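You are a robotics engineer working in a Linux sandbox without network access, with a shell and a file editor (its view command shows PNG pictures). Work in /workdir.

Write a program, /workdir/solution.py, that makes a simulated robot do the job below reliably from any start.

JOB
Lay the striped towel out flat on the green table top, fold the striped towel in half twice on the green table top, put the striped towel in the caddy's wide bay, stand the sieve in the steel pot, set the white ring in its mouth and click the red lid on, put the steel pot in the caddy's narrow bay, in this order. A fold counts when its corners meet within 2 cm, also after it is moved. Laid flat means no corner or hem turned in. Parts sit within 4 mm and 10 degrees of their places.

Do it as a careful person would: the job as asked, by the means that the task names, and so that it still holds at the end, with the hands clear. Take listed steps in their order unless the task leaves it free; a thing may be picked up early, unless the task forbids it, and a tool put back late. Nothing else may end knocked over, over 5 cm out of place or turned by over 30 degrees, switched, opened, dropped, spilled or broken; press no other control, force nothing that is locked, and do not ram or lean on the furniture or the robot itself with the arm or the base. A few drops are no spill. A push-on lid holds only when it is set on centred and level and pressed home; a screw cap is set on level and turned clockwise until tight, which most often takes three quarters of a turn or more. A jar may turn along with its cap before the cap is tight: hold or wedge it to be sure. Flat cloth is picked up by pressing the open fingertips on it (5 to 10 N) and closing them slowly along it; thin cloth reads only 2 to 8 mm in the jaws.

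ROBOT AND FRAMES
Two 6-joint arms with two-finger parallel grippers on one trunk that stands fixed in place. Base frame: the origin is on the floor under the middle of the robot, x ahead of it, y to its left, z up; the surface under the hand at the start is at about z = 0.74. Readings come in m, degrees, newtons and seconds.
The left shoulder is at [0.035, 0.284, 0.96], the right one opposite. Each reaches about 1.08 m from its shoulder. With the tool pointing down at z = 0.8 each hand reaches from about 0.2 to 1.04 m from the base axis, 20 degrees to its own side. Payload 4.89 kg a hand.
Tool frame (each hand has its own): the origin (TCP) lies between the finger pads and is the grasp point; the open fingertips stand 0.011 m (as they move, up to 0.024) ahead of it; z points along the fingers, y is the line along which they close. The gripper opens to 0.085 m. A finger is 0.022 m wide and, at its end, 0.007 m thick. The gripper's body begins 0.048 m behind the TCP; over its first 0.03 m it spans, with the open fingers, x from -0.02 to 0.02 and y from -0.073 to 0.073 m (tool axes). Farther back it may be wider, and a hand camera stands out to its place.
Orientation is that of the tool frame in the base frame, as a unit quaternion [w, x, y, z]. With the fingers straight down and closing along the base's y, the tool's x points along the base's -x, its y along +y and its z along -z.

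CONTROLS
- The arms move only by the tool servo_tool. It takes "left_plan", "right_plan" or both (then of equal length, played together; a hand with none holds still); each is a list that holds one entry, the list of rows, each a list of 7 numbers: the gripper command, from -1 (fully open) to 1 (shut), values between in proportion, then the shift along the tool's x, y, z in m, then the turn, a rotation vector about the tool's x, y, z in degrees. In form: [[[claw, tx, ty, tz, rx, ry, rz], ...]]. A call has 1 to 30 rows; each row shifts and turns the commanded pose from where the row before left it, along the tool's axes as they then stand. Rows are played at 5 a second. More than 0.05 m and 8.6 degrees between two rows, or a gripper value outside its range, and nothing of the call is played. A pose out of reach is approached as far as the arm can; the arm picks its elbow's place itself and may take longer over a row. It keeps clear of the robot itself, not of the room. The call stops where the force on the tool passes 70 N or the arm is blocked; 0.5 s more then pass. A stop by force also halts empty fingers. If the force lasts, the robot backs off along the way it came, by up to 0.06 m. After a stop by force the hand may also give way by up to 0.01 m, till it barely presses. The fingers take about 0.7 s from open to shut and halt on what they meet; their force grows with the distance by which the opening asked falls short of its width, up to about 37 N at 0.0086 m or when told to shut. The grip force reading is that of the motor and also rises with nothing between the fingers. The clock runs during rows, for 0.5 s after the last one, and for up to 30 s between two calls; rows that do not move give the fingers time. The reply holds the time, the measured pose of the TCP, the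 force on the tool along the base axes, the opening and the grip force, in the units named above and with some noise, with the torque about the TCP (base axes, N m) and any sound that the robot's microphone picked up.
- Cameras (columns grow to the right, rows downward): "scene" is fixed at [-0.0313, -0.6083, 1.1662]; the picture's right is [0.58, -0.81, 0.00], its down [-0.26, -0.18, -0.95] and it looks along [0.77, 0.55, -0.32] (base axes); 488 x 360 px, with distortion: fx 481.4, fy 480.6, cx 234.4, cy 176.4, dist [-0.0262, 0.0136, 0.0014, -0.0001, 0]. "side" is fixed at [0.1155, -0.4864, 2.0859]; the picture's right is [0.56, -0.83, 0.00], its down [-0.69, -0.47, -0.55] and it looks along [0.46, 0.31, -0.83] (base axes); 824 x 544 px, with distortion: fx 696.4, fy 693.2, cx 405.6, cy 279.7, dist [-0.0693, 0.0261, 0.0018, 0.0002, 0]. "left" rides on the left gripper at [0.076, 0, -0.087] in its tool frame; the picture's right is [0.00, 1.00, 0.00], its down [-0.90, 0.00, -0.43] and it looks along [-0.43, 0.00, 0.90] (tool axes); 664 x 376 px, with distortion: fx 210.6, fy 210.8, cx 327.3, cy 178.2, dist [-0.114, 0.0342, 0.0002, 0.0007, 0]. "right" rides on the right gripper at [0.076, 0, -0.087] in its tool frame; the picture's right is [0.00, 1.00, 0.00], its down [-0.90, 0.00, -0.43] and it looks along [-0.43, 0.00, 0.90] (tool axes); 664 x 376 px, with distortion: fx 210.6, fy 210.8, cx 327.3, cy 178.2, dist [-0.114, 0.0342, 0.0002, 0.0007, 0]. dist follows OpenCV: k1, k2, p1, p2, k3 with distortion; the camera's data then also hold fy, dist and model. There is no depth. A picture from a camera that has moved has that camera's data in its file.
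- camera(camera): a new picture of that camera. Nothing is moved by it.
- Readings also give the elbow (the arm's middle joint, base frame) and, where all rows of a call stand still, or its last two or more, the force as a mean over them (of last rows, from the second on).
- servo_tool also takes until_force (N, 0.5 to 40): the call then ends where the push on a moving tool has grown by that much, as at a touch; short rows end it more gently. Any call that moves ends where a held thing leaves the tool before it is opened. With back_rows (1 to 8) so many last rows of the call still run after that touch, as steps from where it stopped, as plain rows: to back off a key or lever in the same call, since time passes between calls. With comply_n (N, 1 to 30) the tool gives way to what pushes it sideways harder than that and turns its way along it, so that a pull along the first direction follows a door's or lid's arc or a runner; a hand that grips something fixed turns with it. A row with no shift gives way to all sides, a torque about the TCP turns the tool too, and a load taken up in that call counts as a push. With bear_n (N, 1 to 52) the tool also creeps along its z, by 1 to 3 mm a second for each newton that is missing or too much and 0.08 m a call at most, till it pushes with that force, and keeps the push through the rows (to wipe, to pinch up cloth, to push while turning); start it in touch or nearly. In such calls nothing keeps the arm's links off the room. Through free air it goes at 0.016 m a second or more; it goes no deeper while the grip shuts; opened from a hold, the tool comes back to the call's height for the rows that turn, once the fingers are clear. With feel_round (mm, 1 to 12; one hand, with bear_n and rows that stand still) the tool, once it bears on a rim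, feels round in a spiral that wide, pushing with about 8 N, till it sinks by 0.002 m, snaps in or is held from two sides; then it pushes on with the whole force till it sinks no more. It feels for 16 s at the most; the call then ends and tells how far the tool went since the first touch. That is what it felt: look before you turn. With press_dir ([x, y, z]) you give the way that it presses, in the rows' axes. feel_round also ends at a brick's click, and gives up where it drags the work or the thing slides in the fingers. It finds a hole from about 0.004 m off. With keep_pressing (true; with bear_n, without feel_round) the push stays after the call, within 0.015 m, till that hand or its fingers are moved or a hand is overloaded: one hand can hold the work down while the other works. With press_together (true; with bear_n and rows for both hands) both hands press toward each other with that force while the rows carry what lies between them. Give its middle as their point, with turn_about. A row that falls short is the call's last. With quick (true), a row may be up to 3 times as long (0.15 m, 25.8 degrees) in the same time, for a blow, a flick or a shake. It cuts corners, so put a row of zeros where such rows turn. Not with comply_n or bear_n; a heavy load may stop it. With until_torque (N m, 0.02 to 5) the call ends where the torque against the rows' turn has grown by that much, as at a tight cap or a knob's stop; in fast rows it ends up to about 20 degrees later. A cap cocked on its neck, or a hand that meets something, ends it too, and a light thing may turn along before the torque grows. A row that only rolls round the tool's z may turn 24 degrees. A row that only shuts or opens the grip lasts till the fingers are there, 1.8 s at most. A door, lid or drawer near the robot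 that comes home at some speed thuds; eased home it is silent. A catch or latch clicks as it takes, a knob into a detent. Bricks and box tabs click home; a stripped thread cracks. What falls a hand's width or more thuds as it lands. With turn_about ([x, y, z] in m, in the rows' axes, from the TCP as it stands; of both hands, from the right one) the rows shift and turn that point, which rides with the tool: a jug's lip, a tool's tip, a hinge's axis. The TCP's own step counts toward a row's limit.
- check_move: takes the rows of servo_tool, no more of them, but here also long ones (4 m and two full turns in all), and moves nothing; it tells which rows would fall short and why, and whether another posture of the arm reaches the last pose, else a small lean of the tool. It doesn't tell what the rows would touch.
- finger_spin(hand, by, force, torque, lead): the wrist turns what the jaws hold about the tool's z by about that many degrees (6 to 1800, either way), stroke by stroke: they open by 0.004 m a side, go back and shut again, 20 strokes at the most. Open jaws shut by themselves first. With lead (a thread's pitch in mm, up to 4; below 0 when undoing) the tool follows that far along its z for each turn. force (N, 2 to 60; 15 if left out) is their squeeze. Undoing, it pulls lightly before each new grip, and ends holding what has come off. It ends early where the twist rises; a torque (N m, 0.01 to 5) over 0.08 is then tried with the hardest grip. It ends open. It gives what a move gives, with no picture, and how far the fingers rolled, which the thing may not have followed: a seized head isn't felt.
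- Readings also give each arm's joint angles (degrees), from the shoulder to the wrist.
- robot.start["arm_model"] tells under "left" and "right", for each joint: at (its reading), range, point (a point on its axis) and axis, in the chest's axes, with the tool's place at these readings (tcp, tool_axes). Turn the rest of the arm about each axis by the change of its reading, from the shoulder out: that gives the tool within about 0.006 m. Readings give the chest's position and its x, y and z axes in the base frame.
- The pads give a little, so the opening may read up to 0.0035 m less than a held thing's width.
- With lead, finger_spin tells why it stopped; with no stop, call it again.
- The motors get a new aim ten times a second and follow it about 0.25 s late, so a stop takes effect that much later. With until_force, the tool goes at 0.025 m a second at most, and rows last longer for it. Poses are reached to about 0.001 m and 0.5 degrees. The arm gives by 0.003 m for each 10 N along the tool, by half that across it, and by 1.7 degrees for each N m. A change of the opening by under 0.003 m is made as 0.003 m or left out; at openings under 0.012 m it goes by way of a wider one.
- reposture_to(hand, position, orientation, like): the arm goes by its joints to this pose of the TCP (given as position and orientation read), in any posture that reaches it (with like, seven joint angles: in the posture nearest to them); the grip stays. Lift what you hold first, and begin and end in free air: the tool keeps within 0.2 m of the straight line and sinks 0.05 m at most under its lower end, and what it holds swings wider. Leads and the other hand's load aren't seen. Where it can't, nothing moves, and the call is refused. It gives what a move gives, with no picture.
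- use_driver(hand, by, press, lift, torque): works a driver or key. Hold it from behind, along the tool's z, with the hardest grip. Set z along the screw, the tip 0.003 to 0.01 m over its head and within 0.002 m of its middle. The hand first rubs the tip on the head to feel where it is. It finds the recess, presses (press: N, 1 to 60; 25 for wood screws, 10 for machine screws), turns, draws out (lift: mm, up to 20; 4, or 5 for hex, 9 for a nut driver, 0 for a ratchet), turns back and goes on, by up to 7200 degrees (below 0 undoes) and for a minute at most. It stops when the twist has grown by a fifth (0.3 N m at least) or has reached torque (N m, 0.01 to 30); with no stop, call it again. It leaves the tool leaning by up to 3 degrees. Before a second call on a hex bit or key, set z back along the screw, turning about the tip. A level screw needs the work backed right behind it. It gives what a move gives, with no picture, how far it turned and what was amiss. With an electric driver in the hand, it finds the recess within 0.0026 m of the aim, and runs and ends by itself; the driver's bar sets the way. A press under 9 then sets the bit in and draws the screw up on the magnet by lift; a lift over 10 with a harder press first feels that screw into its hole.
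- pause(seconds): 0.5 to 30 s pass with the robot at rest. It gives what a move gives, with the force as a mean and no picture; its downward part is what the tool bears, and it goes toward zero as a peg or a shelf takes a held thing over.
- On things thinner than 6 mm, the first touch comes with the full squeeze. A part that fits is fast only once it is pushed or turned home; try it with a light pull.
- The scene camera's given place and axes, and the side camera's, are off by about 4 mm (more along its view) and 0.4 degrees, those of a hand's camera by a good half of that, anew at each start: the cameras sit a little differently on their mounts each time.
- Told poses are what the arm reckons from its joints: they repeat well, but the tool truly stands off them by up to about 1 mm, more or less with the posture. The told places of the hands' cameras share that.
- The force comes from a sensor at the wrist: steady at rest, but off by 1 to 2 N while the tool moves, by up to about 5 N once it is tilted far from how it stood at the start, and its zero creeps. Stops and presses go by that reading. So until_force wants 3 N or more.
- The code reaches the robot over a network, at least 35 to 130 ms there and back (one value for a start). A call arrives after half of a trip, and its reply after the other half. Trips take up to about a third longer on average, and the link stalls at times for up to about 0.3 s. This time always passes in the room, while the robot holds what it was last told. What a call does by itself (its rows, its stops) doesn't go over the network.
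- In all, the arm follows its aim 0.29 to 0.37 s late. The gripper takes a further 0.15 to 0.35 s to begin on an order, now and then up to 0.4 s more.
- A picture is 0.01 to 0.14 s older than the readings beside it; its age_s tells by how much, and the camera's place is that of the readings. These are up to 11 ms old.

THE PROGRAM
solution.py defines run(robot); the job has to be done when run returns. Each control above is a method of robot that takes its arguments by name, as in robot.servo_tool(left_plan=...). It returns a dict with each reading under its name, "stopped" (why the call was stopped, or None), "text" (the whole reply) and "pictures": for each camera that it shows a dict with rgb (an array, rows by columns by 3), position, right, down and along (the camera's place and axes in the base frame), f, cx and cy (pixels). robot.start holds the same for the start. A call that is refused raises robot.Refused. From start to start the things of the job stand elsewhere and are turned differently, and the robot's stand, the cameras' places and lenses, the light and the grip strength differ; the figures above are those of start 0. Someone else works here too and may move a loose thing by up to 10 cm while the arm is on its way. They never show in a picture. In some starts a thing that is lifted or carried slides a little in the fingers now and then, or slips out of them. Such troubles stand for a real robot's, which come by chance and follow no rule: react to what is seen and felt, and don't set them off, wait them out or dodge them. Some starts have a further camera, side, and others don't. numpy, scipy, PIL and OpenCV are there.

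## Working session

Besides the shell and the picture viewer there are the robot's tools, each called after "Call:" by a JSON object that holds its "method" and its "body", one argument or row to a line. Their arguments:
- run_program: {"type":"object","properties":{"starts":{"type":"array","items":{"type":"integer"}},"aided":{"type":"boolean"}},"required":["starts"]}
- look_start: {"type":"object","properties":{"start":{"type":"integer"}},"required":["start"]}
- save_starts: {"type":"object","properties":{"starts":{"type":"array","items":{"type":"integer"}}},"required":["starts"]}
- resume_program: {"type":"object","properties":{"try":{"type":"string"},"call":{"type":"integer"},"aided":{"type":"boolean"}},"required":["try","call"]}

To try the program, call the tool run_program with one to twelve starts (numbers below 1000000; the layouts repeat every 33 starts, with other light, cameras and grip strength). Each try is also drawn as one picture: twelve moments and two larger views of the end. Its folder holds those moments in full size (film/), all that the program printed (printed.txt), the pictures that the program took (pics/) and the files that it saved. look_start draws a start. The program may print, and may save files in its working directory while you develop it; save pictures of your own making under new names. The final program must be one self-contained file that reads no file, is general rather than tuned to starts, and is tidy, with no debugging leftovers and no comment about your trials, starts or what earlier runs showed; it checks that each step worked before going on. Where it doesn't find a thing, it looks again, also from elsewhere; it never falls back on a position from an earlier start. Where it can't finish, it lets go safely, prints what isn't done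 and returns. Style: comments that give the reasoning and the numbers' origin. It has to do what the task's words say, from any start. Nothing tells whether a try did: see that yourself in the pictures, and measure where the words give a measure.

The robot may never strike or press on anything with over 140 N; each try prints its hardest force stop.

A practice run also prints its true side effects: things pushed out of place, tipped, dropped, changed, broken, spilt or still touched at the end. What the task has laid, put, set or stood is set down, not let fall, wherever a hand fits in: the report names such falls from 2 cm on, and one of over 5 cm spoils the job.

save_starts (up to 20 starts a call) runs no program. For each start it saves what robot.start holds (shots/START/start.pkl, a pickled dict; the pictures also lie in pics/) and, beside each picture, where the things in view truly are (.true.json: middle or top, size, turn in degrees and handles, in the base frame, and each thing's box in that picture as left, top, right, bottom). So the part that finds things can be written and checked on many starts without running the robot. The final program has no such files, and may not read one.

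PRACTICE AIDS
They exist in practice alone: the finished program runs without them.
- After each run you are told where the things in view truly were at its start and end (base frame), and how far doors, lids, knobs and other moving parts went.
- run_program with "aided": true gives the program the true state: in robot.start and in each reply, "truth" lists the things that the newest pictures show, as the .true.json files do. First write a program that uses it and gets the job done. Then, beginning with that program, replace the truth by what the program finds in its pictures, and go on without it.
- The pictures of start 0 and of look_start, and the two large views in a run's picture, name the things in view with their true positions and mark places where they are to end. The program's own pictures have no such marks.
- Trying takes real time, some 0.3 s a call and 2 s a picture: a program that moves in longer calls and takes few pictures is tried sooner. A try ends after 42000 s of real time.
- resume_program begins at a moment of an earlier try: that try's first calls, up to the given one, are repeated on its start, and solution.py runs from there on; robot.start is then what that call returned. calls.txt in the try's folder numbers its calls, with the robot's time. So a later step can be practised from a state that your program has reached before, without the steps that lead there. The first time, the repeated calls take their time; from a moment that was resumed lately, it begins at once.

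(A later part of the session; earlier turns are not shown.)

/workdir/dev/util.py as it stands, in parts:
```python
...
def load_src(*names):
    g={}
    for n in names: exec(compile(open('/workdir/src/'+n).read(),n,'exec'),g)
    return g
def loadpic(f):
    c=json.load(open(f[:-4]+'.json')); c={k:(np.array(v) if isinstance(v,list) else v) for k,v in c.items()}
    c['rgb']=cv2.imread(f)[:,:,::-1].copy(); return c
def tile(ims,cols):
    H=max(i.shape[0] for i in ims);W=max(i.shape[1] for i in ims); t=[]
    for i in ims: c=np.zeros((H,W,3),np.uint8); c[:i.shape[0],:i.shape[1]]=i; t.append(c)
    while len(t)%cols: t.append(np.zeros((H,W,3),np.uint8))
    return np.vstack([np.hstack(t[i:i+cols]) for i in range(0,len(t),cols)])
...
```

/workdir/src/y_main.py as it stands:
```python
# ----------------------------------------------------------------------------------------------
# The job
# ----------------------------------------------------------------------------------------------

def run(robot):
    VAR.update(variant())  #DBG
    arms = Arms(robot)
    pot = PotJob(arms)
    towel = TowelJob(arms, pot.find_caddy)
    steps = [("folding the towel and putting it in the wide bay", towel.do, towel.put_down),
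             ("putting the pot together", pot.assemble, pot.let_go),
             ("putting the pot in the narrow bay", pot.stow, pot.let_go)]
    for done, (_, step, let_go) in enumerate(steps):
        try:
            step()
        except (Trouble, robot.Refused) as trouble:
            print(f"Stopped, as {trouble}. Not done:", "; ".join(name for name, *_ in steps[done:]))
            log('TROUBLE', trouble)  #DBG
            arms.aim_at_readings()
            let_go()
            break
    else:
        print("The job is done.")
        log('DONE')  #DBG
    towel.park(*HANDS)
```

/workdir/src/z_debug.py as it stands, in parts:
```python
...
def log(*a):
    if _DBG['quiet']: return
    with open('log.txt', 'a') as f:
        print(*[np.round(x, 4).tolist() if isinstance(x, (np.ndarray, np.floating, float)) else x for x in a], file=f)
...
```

```bash
cd /workdir && cat src/e_parts_see.py; sed -n 1,110p src/c_see.py
```

```text
# ----------------------------------------------------------------------------------------------
# Seeing the round parts and the caddy
# ----------------------------------------------------------------------------------------------

class Part:
    """A round part. `face` is the height of the circle that outlines it from above, `width` what
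    the jaws close on, and `bite` how far the fingertips go down past its top."""

    def __init__(self, name, radius, face, height, width, bite):
        self.name, self.radius, self.face = name, radius, face
        self.height, self.width, self.bite = height, width, bite


# Measured on the parts. The sieve is held by its knob; the ring by its 8 mm flange alone, so that
# the fingertips stay over the pot's rim.
SIEVE = Part("sieve", 0.019, 0.006, 0.049, 0.012, 0.007)
RING = Part("ring", 0.024, 0.014, 0.014, 0.048, 0.0065)
LID = Part("lid", 0.027, 0.021, 0.021, 0.054, 0.015)
POT = Part("pot", 0.024, 0.056, 0.056, 0.048, 0.025)

# The caddy's outer size, rim and floor heights, and its divider and bays as offsets from its middle.
CADDY_SIZE, CADDY_RIM, CADDY_FLOOR = 0.26, 0.032, 0.005
DIVIDER, NARROW_BAY, WIDE_BAY = 0.0525, 0.09, -0.037
WIDE_BAY_SIZE = (0.248, 0.174)

# The right hand works no further left than this, well away from the parked left one.
RIGHT_HANDS_SIDE = 0.15


def around(xy, half):
    return xy[0] - half, xy[0] + half, xy[1] - half, xy[1] + half


def band_share(view, layer, inner, outer):
    """For every place, the share of the band between two radii round it that lies on the layer."""
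    n = int(view.px(outer)) + 1
    r = np.hypot(*np.mgrid[-n:n + 1, -n:n + 1]) * view.cell
    kernel = ((r >= inner) & (r <= outer)).astype(np.float32)
    share = cv2.filter2D(layer.astype(np.float32), -1, kernel / kernel.sum(), borderType=cv2.BORDER_CONSTANT)
    return np.clip(share, 0, 1)


def spot(picture, part, foot=TABLE_Z):
    """Where a part with its foot at that height is, to about 2 mm, or None.

    It is a disc of its own size and colour. The ring is light and has a hole. The pot has a grey rim
    round whatever it mirrors. Glare may bleach the sieve's disc, but some brass always shows.
    """
    view = Map(picture, foot + part.face, around(picture["position"], 0.33), 0.0015)
    grey = view.seen & (view.green > -0.9) & (view.green < 0.55) & (np.abs(view.warm) < 0.33)
    other = view.seen & ~view.table & ~view.red
    colour, r = {SIEVE: other, POT: other, LID: view.seen & view.red, RING: grey & (view.light > -0.1)}[part], part.radius

    def share(layer, inner, outer, enough=1.0):
        return np.minimum(1, band_share(view, layer, inner, outer) / enough)

    score = share(colour, r - 0.0045, r - 0.0015) * share(~(grey if part is POT else colour), r + 0.002, r + 0.007)
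    score *= share(~colour, 0, 0.45 * r, 0.3) if part is RING else share(colour, 0, 0.45 * r) ** 3
    if part is POT:
        score *= share(grey, r - 0.003, r - 0.001)
    if part is SIEVE:
        score *= share(view.brass, 0, 0.03, 0.03)
    if part is not LID:
        score *= share(view.table, r + 0.002, r + 0.012, 0.6)
    best = np.unravel_index(score.argmax(), score.shape)
    return view.place(best) if score[best] > 0.5 else None


def centre(picture, part, xy, foot=TABLE_Z):
    """The middle of the part's outline to about 0.2 mm, in a picture from right above it.

    Along each ray the edge is where the colour has gone half the way from the part's to the table's.
    The mix of channels is about zero for any grey, so that highlights on metal don't move the edge.
    """
    mix = cv2.GaussianBlur(picture["rgb"].astype(np.float32), (0, 0), 0.5) @ np.float32(
        [1, -0.9, 0] if part is SIEVE else [0.5, -1, 0.5])
    rays = np.array([heading(a) for a in range(0, 360, 4)])
    radii = part.radius + np.linspace(-0.003, 0.004, 36)
    for _ in range(3):
        points = np.dstack([xy + rays[:, None] * radii[:, None], np.full((len(rays), len(radii)), foot + part.face)])
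        profile = cv2.remap(mix, np.nan_to_num(project(picture, points)).astype(np.float32), None, cv2.INTER_LINEAR)
        inside, outside = profile[:, :5].mean(1), profile[:, -6:].mean(1)
        step = np.maximum(inside - outside, 1e-3)
        edge = radii[0] + np.clip((profile - outside[:, None]) / step[:, None], 0, 1).mean(1) * np.ptp(radii)
        # Rays that end on the floor or on a neighbour have less contrast, and are left out.
        good = step > 0.5 * np.median(step)
        model = np.column_stack([rays, np.ones(len(rays))])
        for _ in range(3):
            fit = np.linalg.lstsq(model[good], edge[good], rcond=None)[0]
            miss = np.abs(model @ fit - edge)
            good &= miss <= 3 * np.median(miss[good]) + 1e-4
        xy = xy + fit[:2]
    log('centre', part.name, xy, fit[2], good.mean(), miss[good].std())  #DBG
    return xy


class Caddy:
    """The caddy in a picture from above it: a brown square on the table, with a divider off its middle."""

    def __init__(self, picture):
        self.picture = picture
        view = Map(picture, TABLE_Z + CADDY_RIM, (0.5, 1.26, -0.6, RIGHT_HANDS_SIDE + 0.1))
        wood = view.seen & (view.warm > 0.45) & (np.abs(view.green - 0.1) < 0.5) & view.top()
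        squares = []
        for blob in blobs(grow(shrink(wood, 1), 1), 0.01 / view.cell ** 2):
            middle, size, angle = cv2.minAreaRect(outline(blob).astype(np.float32))
            squares.append((np.abs(np.array(size) * view.cell - CADDY_SIZE).max(), middle, angle))
        miss, middle, angle = min(squares, default=(1, None, None))
        log('caddy', miss)  #DBG
        self.found = bool(squares)
        self.whole = miss < 0.012
        if not self.found:
            return
        self.centre = view.place(middle)
        offsets, along = np.meshgrid(DIVIDER + np.linspace(-0.014, 0.014, 15), np.linspace(-0.1, 0.1, 50))

        def ridge(side):
            """How strongly a light line with dark flanks runs across the caddy on that side."""
            xy = self.centre + offsets[..., None] * side + along[..., None] * across(side)
            return np.ptp(np.median(view.sample(view.light, xy), 0)) * (view.sample(wood, xy).mean() > 0.5)

        self.narrow_side = max((heading(angle + a) for a in range(0, 360, 90)), key=ridge)
        log('caddy', self.centre, self.narrow_side, np.array([ridge(heading(angle + a)) for a in range(0, 360, 90)]))  #DBG
        self.narrow_bay = self.centre + NARROW_BAY * self.narrow_side
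        self.wide_bay = self.centre + WIDE_BAY * self.narrow_side

    def holds(self, places):
        """Whether all these places are within the wide bay's walls."""
        offsets = (places - self.wide_bay) @ np.array([across(self.narrow_side), self.narrow_side]).T
        return bool((np.abs(offsets) < np.array(WIDE_BAY_SIZE) / 2 + 0.004).all())

    def rim(self):
        corners = [self.centre + CADDY_SIZE / 2 ** 0.5 * heading(bearing(self.narrow_side) + a) for a in range(45, 406, 90)]
        return np.concatenate([np.linspace(a, b, 27) for a, b in zip(corners, corners[1:])])
# ----------------------------------------------------------------------------------------------
# Seeing the table: a hand camera's picture is redrawn as a map of a level plane.
# ----------------------------------------------------------------------------------------------

# Where the open gripper stands in its own camera's picture (left half; the right is its mirror).
OWN_FINGER = np.array([(0, 376), (0, 362), (122, 262), (172, 246), (226, 198), (263, 198),
                       (263, 252), (246, 292), (262, 303), (332, 303), (332, 376)])


def disc(radius_px):
    size = 2 * int(round(radius_px)) + 1
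    return cv2.getStructuringElement(cv2.MORPH_ELLIPSE, (size, size))


def grow(mask, radius_px):
    return cv2.dilate(mask.astype(np.uint8), disc(radius_px)) > 0


def shrink(mask, radius_px):
    return cv2.erode(mask.astype(np.uint8), disc(radius_px)) > 0


def blobs(mask, least_px):
    count, labels, stats, _ = cv2.connectedComponentsWithStats(mask.astype(np.uint8))
    return [labels == i for i in range(1, count) if stats[i, cv2.CC_STAT_AREA] >= least_px]


def outline(mask):
    """The (row, column) pixels round the mask's largest blob."""
    contours, _ = cv2.findContours(mask.astype(np.uint8), cv2.RETR_EXTERNAL, cv2.CHAIN_APPROX_NONE)
    return max(contours, key=cv2.contourArea)[:, 0, ::-1]


def filled(mask):
    out = np.zeros(mask.shape, np.uint8)
    contours, _ = cv2.findContours(mask.astype(np.uint8), cv2.RETR_EXTERNAL, cv2.CHAIN_APPROX_NONE)
    cv2.drawContours(out, contours, -1, 1, -1)
    return out > 0


class Map:
    """A picture redrawn on the plane at height z; rows run along x, columns along y.

    Colours are judged by logarithms of channel ratios, taken relative to the table's own colour,
    which drops out brightness, shadows and the camera's colour cast.
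    """

    def __init__(self, picture, z=TABLE_Z + 0.002, box=(0.5, 1.26, -0.56, 0.86), cell=0.002, jaws_open=True):
        self.origin, self.cell = np.array([box[0], box[2]]), cell
        self.eye = np.asarray(picture["position"], float)
        xs, ys = np.arange(box[0], box[1], cell), np.arange(box[2], box[3], cell)
        self.xy = np.stack(np.meshgrid(xs, ys, indexing="ij"), -1)
        points = np.dstack([self.xy, np.full(self.xy.shape[:2], z)])
        uv = np.nan_to_num(project(picture, points), nan=-9).astype(np.float32)
        rgb = picture["rgb"]
        free = np.ones(rgb.shape[:2], np.uint8)
        mirror = np.array([rgb.shape[1] - 9, 0]) + OWN_FINGER * [-1, 1]
        for side in (OWN_FINGER, mirror) if jaws_open else ():
            cv2.fillPoly(free, [side.astype(np.int32)], 0)
        self.seen = shrink(cv2.remap(free, uv, None, cv2.INTER_NEAREST), 1)
        self.rgb = cv2.remap(rgb, uv, None, cv2.INTER_LINEAR)
        green, warm, light = self.tones(self.rgb)
        g, w, li = self.tones(rgb)
        top = (g > 0.1) & (w < 0.25) & (li > np.log(50)) & (free > 0)
        if top.sum() < 500:
            top = free > 0
        self.green = green / max(np.median(g[top]), 0.1)    # 1 on the table, 0 on grey and blue
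        self.warm = warm - np.median(w[top])                # red over blue
        self.light = light - np.median(li[top])
        self.table = self.seen & (self.green > 0.5) & (np.abs(self.warm) < 0.27)
        self.brass = (self.green > 0.55) & (self.warm > 0.27)
        self.red = (self.green < -1.2) & (self.warm > 0.7)

    @staticmethod
    def tones(rgb):
        r, g, b = np.moveaxis(np.log(cv2.GaussianBlur(rgb.astype(np.float32), (0, 0), 0.6) + 4), -1, 0)
        return g - (r + b) / 2, r - b, (r + g + b) / 3

    def px(self, metres):
        return metres / self.cell

    def place(self, pixels):
        return self.origin + np.asarray(pixels) * self.cell

    def sample(self, layer, xy):
        """The layer's values at places (any shape, last axis x and y)."""
        i = np.rint((np.asarray(xy) - self.origin) / self.cell).astype(int)
        return layer[np.clip(i[..., 0], 0, layer.shape[0] - 1), np.clip(i[..., 1], 0, layer.shape[1] - 1)]

    def cloth(self):
        """What is white or blue, or a stain on white; specks and lines under 4 mm are left out."""
        # Stains are as warm as wood or yellow cloth, but under 4 cm across.
        others = blobs(self.seen & (self.warm > 0.36), 0.0015 / self.cell ** 2)
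        cloth = ((self.green < 0.5) | (self.light > 0.4) | (self.warm < -0.33)) & self.seen & (self.light > -0.75)
        if others:
            cloth &= ~grow(np.any(others, 0), self.px(0.002))
        return grow(shrink(cloth, self.px(0.002)), self.px(0.002)) & cloth

    def front_edge(self, y):
        """The x of the table's front edge near y. The camera has to be over the table: from in front,
        the edge's face and the shelf below it would be taken for the top."""
        top = self.top() & self.table & (np.abs(self.xy[..., 1] - y) < 0.2)
        return float(np.percentile(self.xy[top.argmax(0), 0, 0][top.any(0)], 30)) - self.cell / 2

    def top(self):
        """The table top with all that stands on it: the hull of the large green patches."""
        patches = blobs(shrink(self.table, self.px(0.006)), 0.01 / self.cell ** 2)
        out = np.zeros(self.table.shape, np.uint8)
        if patches:
            points = np.argwhere(grow(np.any(patches, 0), self.px(0.006)))[:, ::-1]
```

```bash
cd /workdir && sed -n 111,367p src/c_see.py
```

```text
            cv2.fillConvexPoly(out, cv2.convexHull(points.astype(np.int32)), 1)
        return out > 0


# ----------------------------------------------------------------------------------------------
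# Seeing the towel
# ----------------------------------------------------------------------------------------------

# Measured on the flat towel: its size, and the band that holds the two blue stripes, as distances
# from a short hem.
TOWEL_LONG, TOWEL_SHORT = 0.40, 0.27
STRIPES = (0.025, 0.053)


def patch(us, vs):
    return np.array([(u, v) for u in us for v in vs]) / 1000


class Corner:
    """A corner of the towel, with the directions in which its short and its long hem leave it."""

    def __init__(self, xy, short, long, score):
        self.xy, self.short, self.long, self.score = xy, short, long, score
        self.inward = unit(short + long)


class Towel:
    """The towel's silhouette in a map: the blob of cloth that has most blue."""

    def __init__(self, view):
        self.view = view
        top = view.top()
        cloth = view.cloth() & top
        self.blue = cloth & (view.warm < -0.25) & (view.green < 0.6)
        # In a heap the stripes may all be hidden; then the largest bright blob is taken.
        bright = cloth & (view.light > 0.25)
        worth = [((b & self.blue).sum() + 0.02 * (b & bright).sum(), b) for b in blobs(cloth, 0.004 / view.cell ** 2)]
        merit, best = max(worth, key=lambda w: w[0], default=(0, None))
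        self.found = merit * view.cell ** 2 > 1e-4
        if not self.found:
            return
        self.mask = filled(best)
        self.blue &= self.mask
        self.white = self.mask & ~self.blue
        self.bare = view.seen & ~self.mask
        self.rim = view.place(outline(self.mask))
        self.area = self.mask.sum() * view.cell ** 2
        self.centre = view.xy[self.mask].mean(0)
        self.whole = not (grow(self.mask, 4) & ~view.seen).any()
        self.obstacles = shrink(top & view.seen & ~view.table & ~grow(self.mask, view.px(0.008)), 1)

    def share(self, layer, origin, u, v, points):
        """The share of a patch (in the axes u and v from origin) that lies on the layer."""
        return float(self.view.sample(layer, origin + points[:, :1] * u + points[:, 1:] * v).mean())

    def corners(self):
        """Corners on the silhouette, best first.

        A corner shows a white hem, then the stripes running out at the long hem, and table along
        both hems. That pattern is tried at every convex place of the rim, in every direction and
        mirrored; the product of the parts' shares is the score.
        """
        inner = np.arange(5, 30, 6)
        parts = [(self.white, patch(inner, (5, 10, 15, 20)), 1.0),
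                 (self.blue, patch(inner, (28, 31, 46, 49)), 0.85),
                 (self.white, patch(inner, (59, 65)), 1.0),
                 (self.bare, patch(np.arange(-2, 32, 6), (-5, -10)), 1.0),
                 (self.bare, patch((-5, -10), np.arange(0, 54, 7)), 1.0)]
        ring = np.array([heading(a) for a in range(0, 360, 20)]) * 0.012
        convex = self.view.sample(self.mask, self.rim[:, None] + ring).mean(1) < 0.42
        spots = self.rim[convex]
        angles = np.arange(0, 360, 6)
        u = np.array([heading(a) for a in angles] * 2)
        v = np.array([heading(a + side) for side in (90, -90) for a in angles])
        score = np.ones((len(spots), len(u)))
        for layer, points, full in parts:
            offsets = points[None, :, :1] * u[:, None] + points[None, :, 1:] * v[:, None]
            score *= np.minimum(1, self.view.sample(layer, spots[:, None, None] + offsets).mean(-1) / full)
        out = []
        while score.size and score.max() > 0.3:
            i = score.max(1).argmax()
            near = np.linalg.norm(spots - spots[i], axis=1) < 0.03
            best = score[i].max()
            # Neighbouring places and directions that fit about as well are averaged.
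            same = (u @ u[score[i].argmax()] > 0.9) & (v @ v[score[i].argmax()] > 0.9)
            weight = np.maximum(score - 0.85 * best, 0) * near[:, None] * same
            short = unit(weight.sum(0) @ u)
            out.append(Corner(weight.sum(1) @ spots / weight.sum(), short, unit(weight.sum(0) @ v), best))
            score[near] = 0
        return out

    def tip(self, xy):
        """A place on the rim as a makeshift corner that points away from the cloth round it."""
        near = self.view.xy[self.mask & (np.linalg.norm(self.view.xy - xy, axis=-1) < 0.04)]
        inward = bearing(near.mean(0) - xy)
        return Corner(np.asarray(xy, float), heading(inward - 45), heading(inward + 45), 0.0)

    def tips(self):
        """The silhouette's outermost places, farthest from its middle first."""
        places = [self.rim[(self.rim @ heading(a)).argmax()] for a in range(0, 360, 45)]
        return [self.tip(p) for p in sorted(places, key=lambda p: -dist(p, self.centre))]

    def stripe_run(self, corner):
        """How much of the two stripes runs on unbroken from a corner; 1 is the whole short hem."""
        _, labels = cv2.connectedComponents(self.blue.astype(np.uint8), connectivity=4)
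        points = patch((10, 20, 30), np.arange(22, 58, 2))
        own = np.unique(self.view.sample(labels, corner.xy + points[:, :1] * corner.short + points[:, 1:] * corner.long))
        run = (self.view.xy[np.isin(labels, own[own > 0])] - corner.xy) @ corner.short
        counts = np.histogram(run, np.arange(0.01, TOWEL_SHORT - 0.02, 0.01))[0]
        return float(np.minimum(1, counts / max(1, 0.85 * np.median(counts[:8]))).mean())

    def long_hems(self, corners):
        """Pairs (left, right) of corners with a straight long hem between them, best first.

        The far end need not look like a corner: it is enough that the silhouette comes to a point
        there. Of two flaps, the one whose stripes are whole lies on top and lifts off freely.
        """
        out = []
        for c in corners:
            if c.score < 0.45:
                continue
            reach = (self.rim - c.xy) @ c.long
            reach[np.abs((self.rim - c.xy) @ c.short) > 0.065] = 0
            ends = [e for e in corners if abs(dist(e.xy, c.xy) - TOWEL_LONG) < 0.025 and e.score > 0.45
                    and unit(e.xy - c.xy) @ c.long > 0.98 and e.long @ c.long < -0.9]
            end = ends[0] if ends else self.tip(self.rim[reach.argmax()])
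            along = unit(end.xy - c.xy)
            inward = across(along) * np.sign(across(along) @ c.short)
            covered = self.share(self.mask, c.xy, along, inward, patch(np.arange(30, 350, 10), (18,)))
            striped = self.share(self.blue, end.xy, -along, inward, patch(np.arange(15, 70, 3), (0, 6, 12, 18)))
            log('   cand', c.xy, round(c.score, 2), dist(end.xy, c.xy), covered, striped, self.stripe_run(c))  #DBG
            # An end that shows stripes may be curled in further than one that doesn't.
            if not (-0.06 if striped > 0.07 else -0.03) < dist(end.xy, c.xy) - TOWEL_LONG < 0.04 or covered < 0.9:
                continue
            end = Corner(end.xy, inward, -along, end.score)
            merit = 0.2 * c.score + end.score + 6 * self.stripe_run(c) + 0.2 * (striped > 0.07)
            # The hem that trailed behind in the last lay is the near one, and the likelier to be clean.
            merit += 0.4 * (inward[0] > 0.9) - 30 * max(0, TOWEL_LONG + 0.005 - dist(end.xy, c.xy)) * (end.score > 0)
            if abs(along[1]) > 0.3:
                out.append((merit, sorted((c, end), key=lambda k: -k.xy[1])))
        return [pair for _, pair in sorted(out, key=lambda o: -o[0])]

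    def frame(self):
        """The corners of the four-sided figure fitted to the rim: near right, near left, far left,
        far right. Lines are fitted to the middle of each side, as the corners are blurred."""
        box = cv2.boxPoints(cv2.minAreaRect((self.rim * 1000).astype(np.float32))).astype(float) / 1000
        box = box[np.argsort([bearing(p - box.mean(0)) % 360 for p in box])][[2, 1, 0, 3]]
        lines = []
        for a, b in zip(box, np.roll(box, -1, 0)):
            u = unit(b - a)
            along, off = (self.rim - a) @ u / dist(a, b), np.abs((self.rim - a) @ across(u))
            side = self.rim[(along > 0.05) & (along < 0.95) & (off < 0.025)]
            if len(side) < 5:
                return box
            ux, uy, x, y = cv2.fitLine((side * 1000).astype(np.float32), cv2.DIST_L1, 0, 0.01, 0.01).ravel()
            if abs(u @ [ux, uy]) < 0.8:
                return box
            lines.append((across([ux, uy]), across([ux, uy]) @ [x, y] / 1000))
        return np.array([np.linalg.solve([m[0], n[0]], [m[1], n[1]]) for m, n in zip(lines[-1:] + lines, lines)], float)

    def misfit(self):
        """How far the rim falls short of the fitted figure, anywhere along it."""
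        frame = self.frame()
        sides = np.concatenate([np.linspace(a, b, 30) for a, b in zip(frame, np.roll(frame, -1, 0))])
        return np.linalg.norm(sides[:, None] - self.rim, axis=-1).min(1).max()

    def shaped(self, layers):
        """Whether the silhouette is that of the flat towel (1 layer) or of a neat fold (2 or 4).
        A hem that misses its mate by 2 cm makes the folded side 1 cm longer."""
        frame = self.frame()
        sides = np.sort(np.linalg.norm(frame - np.roll(frame, -1, 0), axis=1))
        # Blur adds some 4 mm all round, and the towel stays a little stretched where it is laid.
        wanted = 1.03 * np.repeat([TOWEL_SHORT / min(layers, 2), TOWEL_LONG / max(layers / 2, 1)], 2)
        over = {1: (0.012, 0.012), 2: (0.009, 0.019), 4: (0.011, 0.013)}[layers]
        log('shape?', layers, sides.astype(float), self.misfit(), self.recess())  #DBG
        fits = (sides > wanted - 0.014).all() and (sides < wanted + np.repeat(over, 2)).all()
        # The hems of more layers are more ragged.
        return fits and self.misfit() < {1: 0.01, 2: 0.013, 4: 0.017}[layers] and (layers < 4 or self.recess() < 0.016)

    def open_end(self):
        """The direction in which the twice folded towel has its hems: that of its stripes."""
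        a, b, c, d = self.frame()
        length = unit(max((b + c - a - d, c + d - a - b), key=np.linalg.norm))
        return length if ((self.view.xy[self.blue] - self.centre) @ length).sum() > 0 else -length

    def recess(self):
        """How far the top layer of the twice folded towel ends short of those under it, at either side."""
        axes = np.array([self.open_end(), across(self.open_end())]).T
        cloth, blue = [(self.view.xy[layer] - self.centre) @ axes for layer in (self.mask, self.blue)]
        gaps = []
        for side in (-0.045, 0.045):
            ends = [points[np.abs(points[:, 1] - side) < 0.015, 0] for points in (cloth, blue)]
            if not all(map(len, ends)):
                return np.inf
            gaps.append(np.percentile(ends[0], 99.5) - np.percentile(ends[1], 98) - STRIPES[0])
        return max(gaps)


def mount_error(picture):
    """How far a hand camera sits off its told place, as (right, down), from a picture of the shut jaws.
    It is some 2 mm, and a fold would double that. The slit between the grey pads gives the one
    direction, and the edge where they end the other."""
    # That edge is at (0.011, 0, -0.0135) in the tool frame, which is this far down and along from the camera.
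    down, along = 0.027, 0.0943
    u, v = project(picture, picture["position"] + down * picture["down"] + along * picture["along"])
    grey = cv2.GaussianBlur(picture["rgb"].mean(2).astype(np.float32), (0, 0), 0.7)

    def mean(columns, rows):
        return cv2.remap(grey, *np.float32(np.meshgrid(columns, rows)), cv2.INTER_LINEAR).mean()

    steps, rows = np.arange(-14, 14, 0.25), v - np.arange(14, 27)
    slit = max(u + steps, key=lambda c: min(mean(c - 3, rows), mean(c + 3, rows)) - mean(c, rows))
    columns = slit + np.array([-8, -6, -4, 4, 6, 8])
    end = max(v + steps, key=lambda r: mean(columns, r - 1) - mean(columns, r + 1))
    return np.array([u - slit, v - end]) * along / picture["f"]


def corner_near(picture, guess, pointing, z, front):
    """From a close picture: the corner of the cloth near `guess` that points along `pointing`, or None."""
    box = (guess[0] - 0.08, guess[0] + 0.08, guess[1] - 0.08, guess[1] + 0.08)
    view = Map(picture, z, box, cell=0.001, jaws_open=False)
    # The steel things are as grey as the cloth, so only the patch that lies behind the corner counts.
    behind = np.linalg.norm(view.xy - guess + 0.025 * unit(pointing), axis=-1) < 0.02
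    cloth = max(blobs(view.cloth() & (view.xy[..., 0] > front), 0.0005 / view.cell ** 2), key=lambda b: (b & behind).sum(), default=None)
    if cloth is None:
        return None
    cloth &= np.linalg.norm(view.xy - guess, axis=-1) < 0.045
    if not cloth.any():
        return None
    points = view.xy[cloth]
    reach = points @ unit(pointing)
    # Blur rounds the corner off by about 2 mm.
    corner = points[reach > reach.max() - 0.0015].mean(0) + 0.002 * unit(pointing)
    # Round a true corner about a quarter is cloth, and most of the rest is bare table.
    ring = corner + 0.012 * np.array([heading(a) for a in range(0, 360, 10)])
    bare = view.sample(view.table, ring) | (ring[:, 0] < front + 0.002)
    dbg_corner(view, cloth, guess, corner, bare.mean())  #DBG
    return corner if bare.mean() > 0.4 and dist(corner, guess) < 0.04 else None


def height_at(picture, corner):
    """From a low picture: how high the cloth stands over the table within 12 mm of a far corner.
    Each ray that meets cloth is followed to where it passes the corner."""
    view = Map(picture, TABLE_Z, (corner[0] - 0.06, corner[0] + 0.18, corner[1] - 0.04, corner[1] + 0.04), cell=0.001)
    cloth = max(blobs(view.cloth(), 0.0005 / view.cell ** 2), key=np.sum, default=view.seen)
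    rays, ahead = view.xy[cloth] - view.eye[:2], corner - view.eye[:2]
    part = ahead @ ahead / (rays @ ahead)
    near = np.abs(part * (rays @ across(unit(ahead)))) < 0.012
    return (view.eye[2] - TABLE_Z) * (1 - part[near].min(initial=1))


def edge_near(picture, front, y):
    """From a close picture taken over the table: the x of its front edge at y, or `front` if it is hidden."""
    view = Map(picture, TABLE_Z, (front - 0.015, front + 0.015, y - 0.01, y + 0.01), cell=0.0005, jaws_open=False)
    on_top = view.table.mean(1) > 0.5
    # The floor's colour bleeds 2 mm into the top's.
    return front - 0.017 + view.cell * (~on_top).sum() if on_top[-6:].all() and not on_top[2:8].any() else front
```

```bash
cd /workdir && grep -h -o '!! .*' runs/*/log.txt | sed -E 's/[0-9.]+/N/g' | cut -c1-110 | sort | uniq -c | sort -rn | head; echo; grep -l 'no longer\|left the\|slipped' runs/*/log.txt | wc -l; grep -H 'no longer\|left the\|slipped' runs/*/log.txt | grep -v 'runs/00' | sed -E 's/e=[^F]*//g; s/F=\[[^]]*\]//g' | cut -c6-200
```

```text
    389 !! stopped in row N (right hand): the force on the tool changed by as much as was asked; the commanded pose no
    184 !! stopped in row N (left hand): the force on the tool changed by as much as was asked; the commanded pose now
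     63 !! stopped in row N (right hand): it sank and bears again, or is held from two sides; the commanded pose is no
     25 !! stopped in row N (left hand): the held thing left the tool; the commanded pose is now the measured one stop
     14 !! stopped in row N (right hand): the held thing left the tool; the commanded pose is now the measured one sto
      2 !! stopped in row N (right hand): the force on the tool passed its limit at N N (the readings are from after t
      1 !! stopped in row N (left hand): the force on the tool passed its limit at N N (the readings are from after th

33
019_start3/log.txt:[52] t=118.4 +1.4 29 rows  | l [0.7728, 0.4003, 0.9285]  w=0.0 !! stopped in row 4 (left hand): the held thing left the tool; the commanded pose is now the measured one stopped
020_start1/log.txt:[33] t=75.3 +3.5 30 rows  | l [0.7737, 0.1356, 1.1813]  w=0.0008 !! stopped in row 14 (left hand): the held thing left the tool; the commanded pose is now the measured one stop
020_start12/log.txt:[58] t=138.6 +3.9 30 rows  | l [0.7377, 0.0502, 1.2264]  w=0.0 !! stopped in row 17 (left hand): the held thing left the tool; the commanded pose is now the measured one stopp
020_start22/log.txt:[79] t=187.2 +1.3 9 rows  | l [0.9075, 0.3783, 0.8422]  w=0.0 | r [0.9124, -0.0176, 0.8419]  w=0.0021 !! stopped in row 3 (left hand): the held thing left the tool; the comman
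020_start4/log.txt:[51] t=120.5 +1.8 10 rows {'bear_n': 7} | r [0.8411, 0.0142, 0.7632]  w=0.0356 !! stopped in row 3 (right hand): the held thing left the tool; the commanded pose is now the mea
020_start6/log.txt:[15] t=30.9 +3.2 3 rows {'until_force': 3} | l [0.7002, 0.433, 1.0601]  w=0.0023 | r [0.7001, 0.0312, 1.0615]  w=0.0 !! stopped in row 3 (right hand): the held thing left the t
021_start1/log.txt:[23] t=49.0 +1.9 10 rows {'bear_n': 7} | l [0.8605, 0.3803, 0.7642]  w=0.032 | r [0.8554, 0.0029, 0.7657]  w=0.0304 !! stopped in row 3 (left hand): the held thing left the too
021_start26/log.txt:[64] t=107.2 +3.2 30 rows  | l [0.6445, 0.0741, 1.0304]  w=0.0003 !! stopped in row 13 (left hand): the held thing left the tool; the commanded pose is now the measured one st
021_start4/log.txt:[115] t=210.8 +4.7 30 rows  | l [0.6746, -0.017, 1.1006]  w=0.0 !! stopped in row 20 (left hand): the held thing left the tool; the commanded pose is now the measured one stopp
024_start1/log.txt:[33] t=70.0 +1.7 10 rows {'bear_n': 7} | l [0.887, 0.4153, 0.7644]  w=0.0316 | r [0.7032, 0.0982, 0.7654]  w=0.0308 !! stopped in row 3 (left hand): the held thing left the too
024_start22/log.txt:[52] t=113.9 +2.2 10 rows  | l [0.832, 0.3275, 0.9612]  w=0.0032 | r [0.8608, -0.0528, 0.9593]  w=0.0 !! stopped in row 7 (right hand): the held thing left the tool; the comma
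024_start4/log.txt:[15] t=29.2 +1.5 9 rows  | l [0.7402, 0.4027, 0.9014]  w=0.0017 | r [0.6951, 0.1026, 0.8584]  w=0.0 !! stopped in row 4 (right hand): the held thing left the tool; the commande
024_start6/log.txt:[110] t=177.1 +1.5 30 rows  | r [0.5894, 0.1466, 0.7732]  w=0.0 !! stopped in row 5 (right hand): the held thing left the tool; the commanded pose is now the measured one stopp
024_start9/log.txt:[50] t=121.4 +2.0 1 rows {'until_force': 3} | l [0.7012, 0.3671, 1.061]  w=0.0 | r [0.7026, -0.0762, 1.0625]  w=0.0048 !! stopped in row 1 (left hand): the held thing left the 
025_start215/log.txt:[405] t=785.6 +2.4 10 rows {'bear_n': 7} | l [0.6891, 0.24, 0.7646]  w=0.0323 | r [0.8924, -0.0731, 0.7659]  w=0.0323 !! stopped in row 3 (right hand): the held thing left th
025_start218/log.txt:[136] t=279.2 +1.8 9 rows  | l [0.8172, 0.3109, 0.9017]  w=0.0036 | r [0.823, -0.0537, 0.9021]  w=0.0 !! stopped in row 5 (right hand): the held thing left the tool; the comm
025_start218/log.txt:[154] t=329.4 +2.6 1 rows {'until_force': 3} | l [0.7068, 0.3605, 1.0617]  w=0.0 | r [0.7063, -0.0909, 1.0622]  w=0.0029 !! stopped in row 1 (left hand): the held thing left 
026_start232/log.txt:[92] t=161.8 +4.3 22 rows  | l [0.7272, 0.173, 0.9093]  w=0.0 !! stopped in row 18 (left hand): the held thing left the tool; the commanded pose is now the measured one stopp
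026_start250/log.txt:[46] t=103.7 +3.4 30 rows  | l [0.7963, 0.0396, 1.1951]  w=0.0 !! stopped in row 14 (left hand): the held thing left the tool; the commanded pose is now the measured one stop
027_start268/log.txt:[35] t=73.4 +1.5 10 rows  | l [0.8714, 0.2866, 0.8731]  w=0.0 | r [0.861, -0.063, 0.8731]  w=0.0019 !! stopped in row 4 (left hand): the held thing left the tool; the command
027_start277/log.txt:[281] t=548.2 +1.3 10 rows  | l [0.7229, 0.2606, 0.8596]  w=0.0024 | r [0.9337, -0.0406, 0.8539]  w=0.0 !! stopped in row 4 (right hand): the held thing left the tool; the co
033_start314/log.txt:[211] t=402.5 +1.2 8 rows {'quick': False} | r [0.6929, -0.2266, 0.8817]  w=0.0 !! stopped in row 4 (right hand): the held thing left the tool; the commanded pose is now the 
033_start321/log.txt:[41] t=98.5 +3.5 30 rows  | l [0.7688, 0.0583, 1.1949]  w=0.0 !! stopped in row 14 (left hand): the held thing left the tool; the commanded pose is now the measured one stopp
033_start321/log.txt:[84] t=191.2 +4.2 21 rows  | l [0.8316, 0.3239, 0.8152]  w=0.0015 | r [0.8301, -0.0468, 0.814]  w=0.0009 !! stopped in row 18 (right hand): the held thing left the tool; the 
033_start325/log.txt:[8] t=12.8 +3.1 30 rows  | l [0.7442, 0.0785, 1.0688]  w=0.0 !! stopped in row 12 (left hand): the held thing left the tool; the commanded pose is now the measured one stoppe
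033_start327/log.txt:[60] t=143.5 +2.5 30 rows  | l [0.8357, -0.0482, 1.0268]  w=0.0 !! stopped in row 10 (left hand): the held thing left the tool; the commanded pose is now the measured one sto
037_start331/log.txt:[404] t=805.0 +1.8 11 rows  | l [0.7093, 0.2947, 0.8726]  w=0.0 | r [0.9003, -0.0069, 0.8704]  w=0.0015 !! stopped in row 4 (left hand): the held thing left the tool; the com
041_start333/log.txt:[6] t=151.6 +1.0 3 rows  | l [0.8835, 0.3709, 0.8]  w=0.0699 !! stopped in row 3 (left hand): the held thing left the tool; the commanded pose is now the measured one stopped
041_start333/log.txt:[22] t=177.0 +1.1 3 rows  | l [0.8721, 0.3987, 0.7985]  w=0.0699 !! stopped in row 3 (left hand): the held thing left the tool; the commanded pose is now the measured one sto
042_start333/log.txt:[7] t=163.0 +1.3 3 rows  | l [0.8393, 0.3704, 0.7944]  w=0.0796 !! stopped in row 3 (left hand): the held thing left the tool; the commanded pose is now the measured one stop
042_start333/log.txt:[14] t=175.1 +1.2 3 rows  | l [0.8687, 0.4018, 0.7952]  w=0.0804 !! stopped in row 3 (left hand): the held thing left the tool; the commanded pose is now the measured one sto
042_start333/log.txt:[23] t=188.8 +1.3 3 rows  | l [0.8965, 0.4241, 0.7994]  w=0.0796 !! stopped in row 3 (left hand): the held thing left the tool; the commanded pose is now the measured one sto
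```

```bash
cd /workdir && ls runs/038_start344 runs/040_* | head -60; cat runs/038_start344/printed.txt; tail -45 runs/038_start344/calls.txt | cut -c1-200
```

```text
runs/038_start344:
calls.txt
film
film.png
pics
printed.txt
solution.py

runs/040_start342:
calls.txt
film
film.png
log.txt
pics
printed.txt
solution.py

runs/040_start343:
calls.txt
film
film.png
log.txt
pics
printed.txt
solution.py

runs/040_start344:
calls.txt
film
film.png
log.txt
pics
printed.txt
solution.py

runs/040_start345:
calls.txt
film
film.png
log.txt
pics
printed.txt
solution.py

runs/040_start346:
calls.txt
film
film.png
log.txt
pics
printed.txt
solution.py

runs/040_start348:
calls.txt
film
film.png
log.txt
pics
printed.txt
Stopped, as the sieve wasn't found standing on the table. Not done: putting the pot together; putting the pot in the narrow bay
97 189.5 s servo_tool
98 189.6 s camera
99 191.8 s servo_tool
100 191.8 s camera
101 193.4 s servo_tool
102 195.5 s servo_tool
103 196.7 s servo_tool
104 198.4 s servo_tool
105 200.8 s servo_tool
106 203.9 s servo_tool
107 210.5 s servo_tool
108 216.0 s servo_tool
109 218.8 s servo_tool
110 221.1 s servo_tool
111 221.2 s camera
112 222.5 s servo_tool
113 222.6 s camera
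114 224.1 s servo_tool
115 224.1 s camera
116 226.5 s servo_tool
117 226.6 s camera
118 229.6 s servo_tool
119 229.7 s camera
120 230.9 s servo_tool
121 230.9 s camera
122 233.1 s servo_tool
123 234.3 s servo_tool
124 236.3 s servo_tool
125 238.2 s servo_tool
126 238.3 s camera
127 239.7 s servo_tool
128 241.1 s servo_tool
129 242.4 s servo_tool
130 242.5 s camera
131 244.7 s servo_tool
132 244.8 s camera
133 246.8 s servo_tool
134 246.9 s camera
135 249.0 s servo_tool
136 249.1 s camera
137 251.2 s servo_tool
138 251.3 s camera
139 253.5 s servo_tool
140 253.5 s camera
141 256.1 s servo_tool
```

```bash
cd /workdir && sed -n '/^\[203\]/,/^\[232\]/p' runs/033_start314/log.txt | grep -v 'TRUE \[\[' | cut -c1-190; grep -h -B3 'gap sieve' runs/03[37]*/log.txt | grep -o 'w=[0-9.]*' | sort | uniq -c; grep -h '^gap' runs/0{25,27,33,37}*/log.txt | awk '{k=$2" "$3; if($2!="felt")k=$2; v=$NF*1000; a[k]=a[k]" "sprintf("%.1f",v)} END{for(k in a)print k":"a[k]}'
```

```text
[203] t=393.6 +3.1 11 rows {'quick': True} | r [0.7218, -0.0815, 0.8874] e=[-1.2, 0.0, -1.6] F=[0.4, -0.3, 0.3] w=0.0851
[204] cam right
centre pot [0.7208, -0.1578] 0.024 0.9889 0.0001
   PART pot err mm [-2.2, 0.2]
bias [0.0002, 0.0011]
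[205] t=395.1 +1.5 3 rows {'quick': True} | r [0.679, -0.2135, 0.8374] e=[-1.2, -0.9, -1.6] F=[0.0, -0.1, -0.2] w=0.0851
[206] cam right
centre sieve [0.6794, -0.2906] 0.0196 1.0 0.0001
   PART sieve err mm [-0.5, 0.5]
[207] t=397.4 +2.3 5 rows  | r [0.679, -0.291, 0.8183] e=[-1.5, -0.5, -1.7] F=[0.2, -0.3, 0.5] w=0.0276
[208] t=398.2 +0.8 1 rows  | r [0.6799, -0.29, 0.8194] e=[-1.8, 0.0, -2.0] F=[0.2, -0.2, 0.4] w=0.0276
[209] t=399.4 +1.2 1 rows {'until_force': 4} | r [0.6801, -0.2899, 0.8065] e=[-1.6, 0.1, -1.5] F=[-0.1, 0.5, 0.5] w=0.0276
[210] t=401.3 +1.9 3 rows  | r [0.6801, -0.2899, 0.8065] e=[-1.6, 0.1, -1.5] F=[-0.2, 0.4, 0.6] w=0.0119
[211] t=402.5 +1.2 8 rows {'quick': False} | r [0.6929, -0.2266, 0.8817] e=[-29.0, -144.9, -7.3] F=[0.1, -0.4, 0.9] w=0.0 !! stopped in row 4 (right hand): the held thing left the tool; the 
[212] cam right
[213] t=406.0 +3.5 13 rows {'quick': False} | r [0.7556, -0.219, 0.9726] e=[-0.4, 1.0, -0.4] F=[0.6, -0.1, -0.1] w=0.0
[214] cam right
[215] t=409.9 +3.9 13 rows {'quick': False} | r [0.7215, -0.0803, 0.8886] e=[0.0, 1.2, -0.4] F=[0.3, -0.6, 0.2] w=0.0
[216] cam right
centre pot [0.7205, -0.1576] 0.024 1.0 0.0001
   PART pot err mm [-1.3, 0.6]
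[217] t=411.3 +1.4 1 rows  | r [0.7215, -0.0804, 0.8886] e=[0.0, 1.1, -0.4] F=[0.2, -0.5, 0.2] w=0.0168
[218] t=412.6 +1.3 3 rows  | r [0.7211, -0.0804, 0.9185] e=[-0.4, 1.1, -0.1] F=[0.1, -0.3, 0.0] w=0.0168
[219] t=413.8 +1.2 3 rows {'quick': True} | r [0.6791, -0.2126, 0.8384] e=[-0.4, 0.9, -0.6] F=[-0.1, 0.1, 0.0] w=0.0168
[220] cam right
centre sieve [0.6783, -0.2912] 0.0196 1.0 0.0001
   PART sieve err mm [-1.6, 0.9]
[221] t=416.3 +2.5 5 rows  | r [0.6793, -0.2905, 0.8193] e=[-0.1, 0.6, -0.7] F=[0.2, -0.2, 0.2] w=0.028
[222] t=417.5 +1.2 1 rows {'until_force': 4} | r [0.6794, -0.2907, 0.8062] e=[-0.0, 0.4, -0.5] F=[0.2, 0.2, 0.1] w=0.028
[223] t=419.4 +1.9 3 rows  | r [0.6794, -0.2907, 0.8062] e=[-0.0, 0.4, -0.5] F=[0.0, 0.2, -0.0] w=0.0115
[224] t=421.8 +2.4 8 rows {'quick': False} | r [0.7221, -0.0806, 0.889] e=[0.4, 0.8, 0.0] F=[0.2, -0.1, -0.2] w=0.0115
[225] cam right
centre pot [0.7208, -0.1575] 0.024 0.9667 0.0001
   PART pot err mm [-1.1, 0.7]
[226] t=423.7 +1.9 5 rows  | r [0.7224, -0.1566, 0.8665] e=[0.5, 0.4, -0.5] F=[0.4, -0.1, 0.1] w=0.0115
[227] t=426.3 +2.6 2 rows {'until_force': 4} | r [0.7227, -0.1564, 0.8162] e=[0.8, 0.6, -0.5] F=[0.0, 0.0, 0.6] w=0.0115
gap sieve 0.006
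[228] t=427.6 +1.3 1 rows  | r [0.7228, -0.1564, 0.8162] e=[0.9, 0.6, -0.5] F=[-0.1, -0.0, 0.5] w=0.0164
[229] t=428.8 +1.2 3 rows  | r [0.7222, -0.1567, 0.8497] e=[0.3, 0.3, -0.3] F=[0.3, 0.0, -0.3] w=0.0164
[230] t=430.2 +1.4 3 rows {'quick': True} | r [0.7219, -0.0805, 0.8886] e=[-0.0, 0.8, -0.4] F=[-0.2, 0.1, 0.3] w=0.0164
[231] cam right
centre pot [0.7206, -0.1575] 0.0242 0.9444 0.0001
   PART pot err mm [-1.3, 0.6]
knob 0.944
[232] cam right
     17 w=0.0115
      9 w=0.0116
      3 w=0.0119
     18 w=0.012
      6 w=0.0121
      6 w=0.0122
sieve: 6.0 6.1 5.2 6.1 6.7 6.6 6.7 5.7 5.9 5.5 5.3 6.1 5.7 5.9 6.0 6.2 6.1 5.9 6.8 6.0 6.4 6.0 6.0 5.8 6.1 6.8 6.1 5.9 5.9 5.7 6.1 6.7 6.5 6.0 6.6 5.9 5.9 5.1 5.7
felt lid: 1.4 0.8 0.6 0.6 0.6 0.5 1.0 8.6 0.7 1.1 0.3 0.9 0.9 0.6 0.8 0.5 1.1 8.6 1.0 0.6 0.5 1.1 0.9 1.2 1.2 -0.1 0.5 0.8 0.8 1.5 0.6
lid: 0.7 0.9 9.1 8.7 8.7 16.1 0.9 8.4 1.0 16.5 0.9 8.8 17.0 16.5 8.7 16.5 0.8 9.2 8.9 9.0 8.7 15.8 16.9 8.9 0.6 1.0 16.6 17.0 16.9 16.7 9.1 0.7 9.1 16.2 8.5 16.1 0.8 9.1 16.4
ring: 5.7 3.3 0.9 5.6 -0.3 6.0 5.9 5.2 5.4 4.7 5.9 -0.2 5.6 -0.3 5.6 -0.3 5.7 5.4 5.4 5.8 5.8 5.5 5.5 5.8 0.2 5.2 -0.2 5.9 0.0 -2.5 -0.0 -0.1 -0.3 5.9 5.8 5.7 5.8 -0.2 5.6 -0.2
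felt ring: 0.2 -1.1 -0.2 0.3 -1.6 -1.0 -0.7 -1.1 -0.8 -0.3 -0.2 -0.8 -1.0 -0.3 -0.2 0.3 -0.6 -0.1 -0.5 -0.1 0.2 -0.1 -0.2 -0.3 -0.1
```

```bash
cd /workdir && cat dev/p5.py dev/p2.py dev/ps.sh dev/build.py; sed -n 1,40p dev/util.py; grep -H 'TRUE sieve' runs/040_*/log.txt | cut -c1-120; ls runs/040_start343/pics | head -30
```

```text
def run(robot):
    VAR.update(variant()); _DBG['notowel']=True
    arms = Arms(robot); pot = PotJob(arms)
    arms.move({"left":[PARKED["left"]]},quick=True)
    pot.find_caddy(); pot.calibrate()
    down=set()
    for rep in range(3):
      for part in (SIEVE, RING, LID):
        if part in down: continue
        try:
            if not pot.pick(part): log('nopick'); continue
        except Trouble as t: log('DROP',part.name,'lost',t); down.add(part); continue
        step=VAR['step']; now=arms.aim['right'][0]
        goal=np.array([0.69,-0.02 if now[1]<-0.1 else -0.3])+[0.0,0.0]
        goal[0]+= 0.05*(pot.caddy.centre[0]>0.93)
        d=at(unit(goal-now[:2]),0); top=at(now,0.88)
        pot.go(To(top),To(top+step*d),To(top+2*step*d,opening=part.width+0.02),To(top+4*step*d,rows=2),To(rows=4))
        pot.load=None
        pot.look_down(now[:2],TABLE_Z+0.3,0,OPEN)
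        t=_DBG['truth'].get(_PN[part.name])
        log('DROP',part.name,step,t and (np.round(1000*(np.array(t['centre'][:2])-now[:2])).tolist(),t['centre'][2],t['tilt']))
        if not t or t['tilt']>20: down.add(part)
def run(robot):
    _DBG['notowel']=True
    arms=Arms(robot); job=PotJob(arms)
    try: arms.move({"left":[PARKED["left"]]},quick=True); job.assemble(); job.stow(); log('DONE')
    except Trouble as e: log('TROUBLE',e)
for d in runs/$1_start*; do echo "== ${d#runs/}: $(grep -E '^(gap|proud|knob|floor|DONE|TROUBLE)|heard|held thing' $d/log.txt | sed 's/.*heard/heard/; s/.*the held thing.*/LOST/' | tr '\n' ';')"; done
import sys,re
final='final' in sys.argv
main=[a for a in sys.argv[1:] if a.endswith('.py')] or ['src/y_main.py']
import glob
parts=sorted(f for f in glob.glob('/workdir/src/[0a-x]_*.py'))+main+([] if final else ['/workdir/src/z_debug.py'])
s=''
for f in parts:
    t=open(f).read()
    if final: t=''.join(l for l in t.splitlines(True) if not l.rstrip().endswith('#DBG'))
    s+=t.rstrip('\n')+'\n\n\n'
s=s.rstrip('\n')+'\n'
compile(s,'solution.py','exec'); open('/workdir/solution.py','w').write(s); print(len(s.splitlines()),'lines')
import json,glob,pickle,cv2,numpy as np,os
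def load_src(*names):
    g={}
    for n in names: exec(compile(open('/workdir/src/'+n).read(),n,'exec'),g)
    return g
def loadpic(f):
    c=json.load(open(f[:-4]+'.json')); c={k:(np.array(v) if isinstance(v,list) else v) for k,v in c.items()}
    c['rgb']=cv2.imread(f)[:,:,::-1].copy(); return c
def tile(ims,cols):
    H=max(i.shape[0] for i in ims);W=max(i.shape[1] for i in ims); t=[]
    for i in ims: c=np.zeros((H,W,3),np.uint8); c[:i.shape[0],:i.shape[1]]=i; t.append(c)
    while len(t)%cols: t.append(np.zeros((H,W,3),np.uint8))
    return np.vstack([np.hstack(t[i:i+cols]) for i in range(0,len(t),cols)])
def edit(p,*pairs):
    s=open(p).read()
    for a,b in pairs:
        assert s.count(a)==1,(s.count(a),a)
        s=s.replace(a,b)
    open(p,'w').write(s)
000_left.json
000_left.png
000_right.json
000_right.png
000_scene.json
000_scene.png
000_side.json
000_side.png
003_right.json
003_right.png
006_right.json
006_right.png
008_right.json
008_right.png
011_right.json
011_right.png
013_right.json
013_right.png
021_right.json
021_right.png
023_right.json
023_right.png
031_right.json
031_right.png
033_right.json
033_right.png
041_right.json
041_right.png
043_right.json
043_right.png
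```

```bash
cd /workdir && grep -H '^DROP' runs/040_*/log.txt | cut -c6-120 | sed 's/.log.txt//' | awk '{printf "%s | ", $0; if(NR%2==0) print ""}'; python3 - <<'E'
import sys,re; sys.path.insert(0,'dev')
from util import *
g=load_src('a_geom.py','b_move.py','c_see.py','e_parts_see.py','z_debug.py'); g['_DBG']['quiet']=True
ims=[]
for d in sorted(glob.glob('runs/040_*')):
    L=open(d+'/log.txt').read().split('\n'); n=None
    for l in L:
        m=re.match(r'\[(\d+)\] cam',l)
        if m: n=int(m.group(1))
        if l.startswith('DROP sieve') and re.search(r', 10\d(\.\d)?\)',l):
            p=loadpic(f'{d}/pics/{n:03d}_right.png'); v=g['Map'](p,0.752,g['around'](p['position'],0.16),0.001)
            im=v.rgb[:,:,::-1].copy(); ims.append(im); k=im//3; k[v.seen&~v.table]=(150,150,150); k[v.brass&v.seen]=(0,255,255); ims.append(k); print(d,n)
cv2.imwrite('dev/m.png',tile(ims,4))
E
```

```text
040_start342:DROP sieve 0.02 ([-35.0, -29.0], 0.753, 108) | 040_start342:DROP ring 0.02 None | 
040_start342:DROP lid 0.02 None | 040_start343:DROP sieve 0.002 ([16.0, -38.0], 0.764, 0) | 
040_start343:DROP ring 0.002 ([5.0, -9.0], 0.747, 0) | 040_start343:DROP lid 0.002 ([44.0, 29.0], 0.01, 180) | 
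040_start343:DROP sieve 0.002 ([13.0, 10.0], 0.764, 0) | 040_start343:DROP ring 0.002 ([6.0, -10.0], 0.747, 0) | 
040_start343:DROP sieve 0.002 ([-13.0, 17.0], 0.764, 0) | 040_start343:DROP ring 0.002 ([15.0, -4.0], 0.747, 0) | 
040_start344:DROP sieve 0.002 ([1.0, -10.0], 0.764, 0) | 040_start344:DROP ring 0.002 ([3.0, 3.0], 0.747, 0) | 
040_start344:DROP lid 0.002 ([-2.0, 1.0], 0.75, 0) | 040_start344:DROP sieve 0.002 ([52.0, -31.0], 0.753, 108) | 
040_start344:DROP ring 0.002 ([2.0, -2.0], 0.747, 0) | 040_start344:DROP lid 0.002 ([1.0, 4.0], 0.75, 0) | 
040_start344:DROP ring 0.002 ([-9.0, 0.0], 0.747, 0) | 040_start344:DROP lid 0.002 ([4.0, 4.0], 0.75, 0) | 
040_start345:DROP sieve 0.04 ([21.0, 81.0], 0.764, 0) | 040_start345:DROP ring 0.04 ([-11.0, 61.0], 0.747, 0) | 
040_start345:DROP lid 0.04 ([42.0, 120.0], 0.758, 163) | 040_start345:DROP sieve 0.04 ([-41.0, 53.0], 0.753, 108) | 
040_start345:DROP ring 0.04 ([-4.0, 80.0], 0.803, 0) | 040_start345:DROP ring lost the ring wasn't found standing on the table | 
040_start346:DROP sieve 0.02 ([39.0, 59.0], 0.753, 108) | 040_start346:DROP lid 0.02 ([27.0, 33.0], 0.75, 0) | 
040_start346:DROP ring 0.02 ([13.0, -42.0], 0.747, 180) | 040_start346:DROP lid 0.02 ([7.0, 43.0], 0.75, 0) | 
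040_start346:DROP lid 0.02 ([-1365.0, -370.0], 0.027, 90) | 040_start348:DROP sieve 0.04 ([56.0, 94.0], 0.753, 108) | 
040_start348:DROP ring 0.04 ([-5.0, 63.0], 0.747, 0) | 040_start348:DROP lid 0.04 ([54.0, 141.0], 0.764, 37) | 
040_start348:DROP ring 0.04 ([62.0, 152.0], 0.747, 0) | 040_start348:DROP ring 0.04 ([-5.0, -96.0], 0.747, 0) | Traceback (most recent call last):
  File "<stdin>", line 11, in <module>
  File "/workdir/dev/util.py", line 7, in loadpic
    c=json.load(open(f[:-4]+'.json')); c={k:(np.array(v) if isinstance(v,list) else v) for k,v in c.items()}
                ~~~~^^^^^^^^^^^^^^^^
FileNotFoundError: [Errno 2] No such file or directory: 'runs/040_start342/pics/018_right.json'
```

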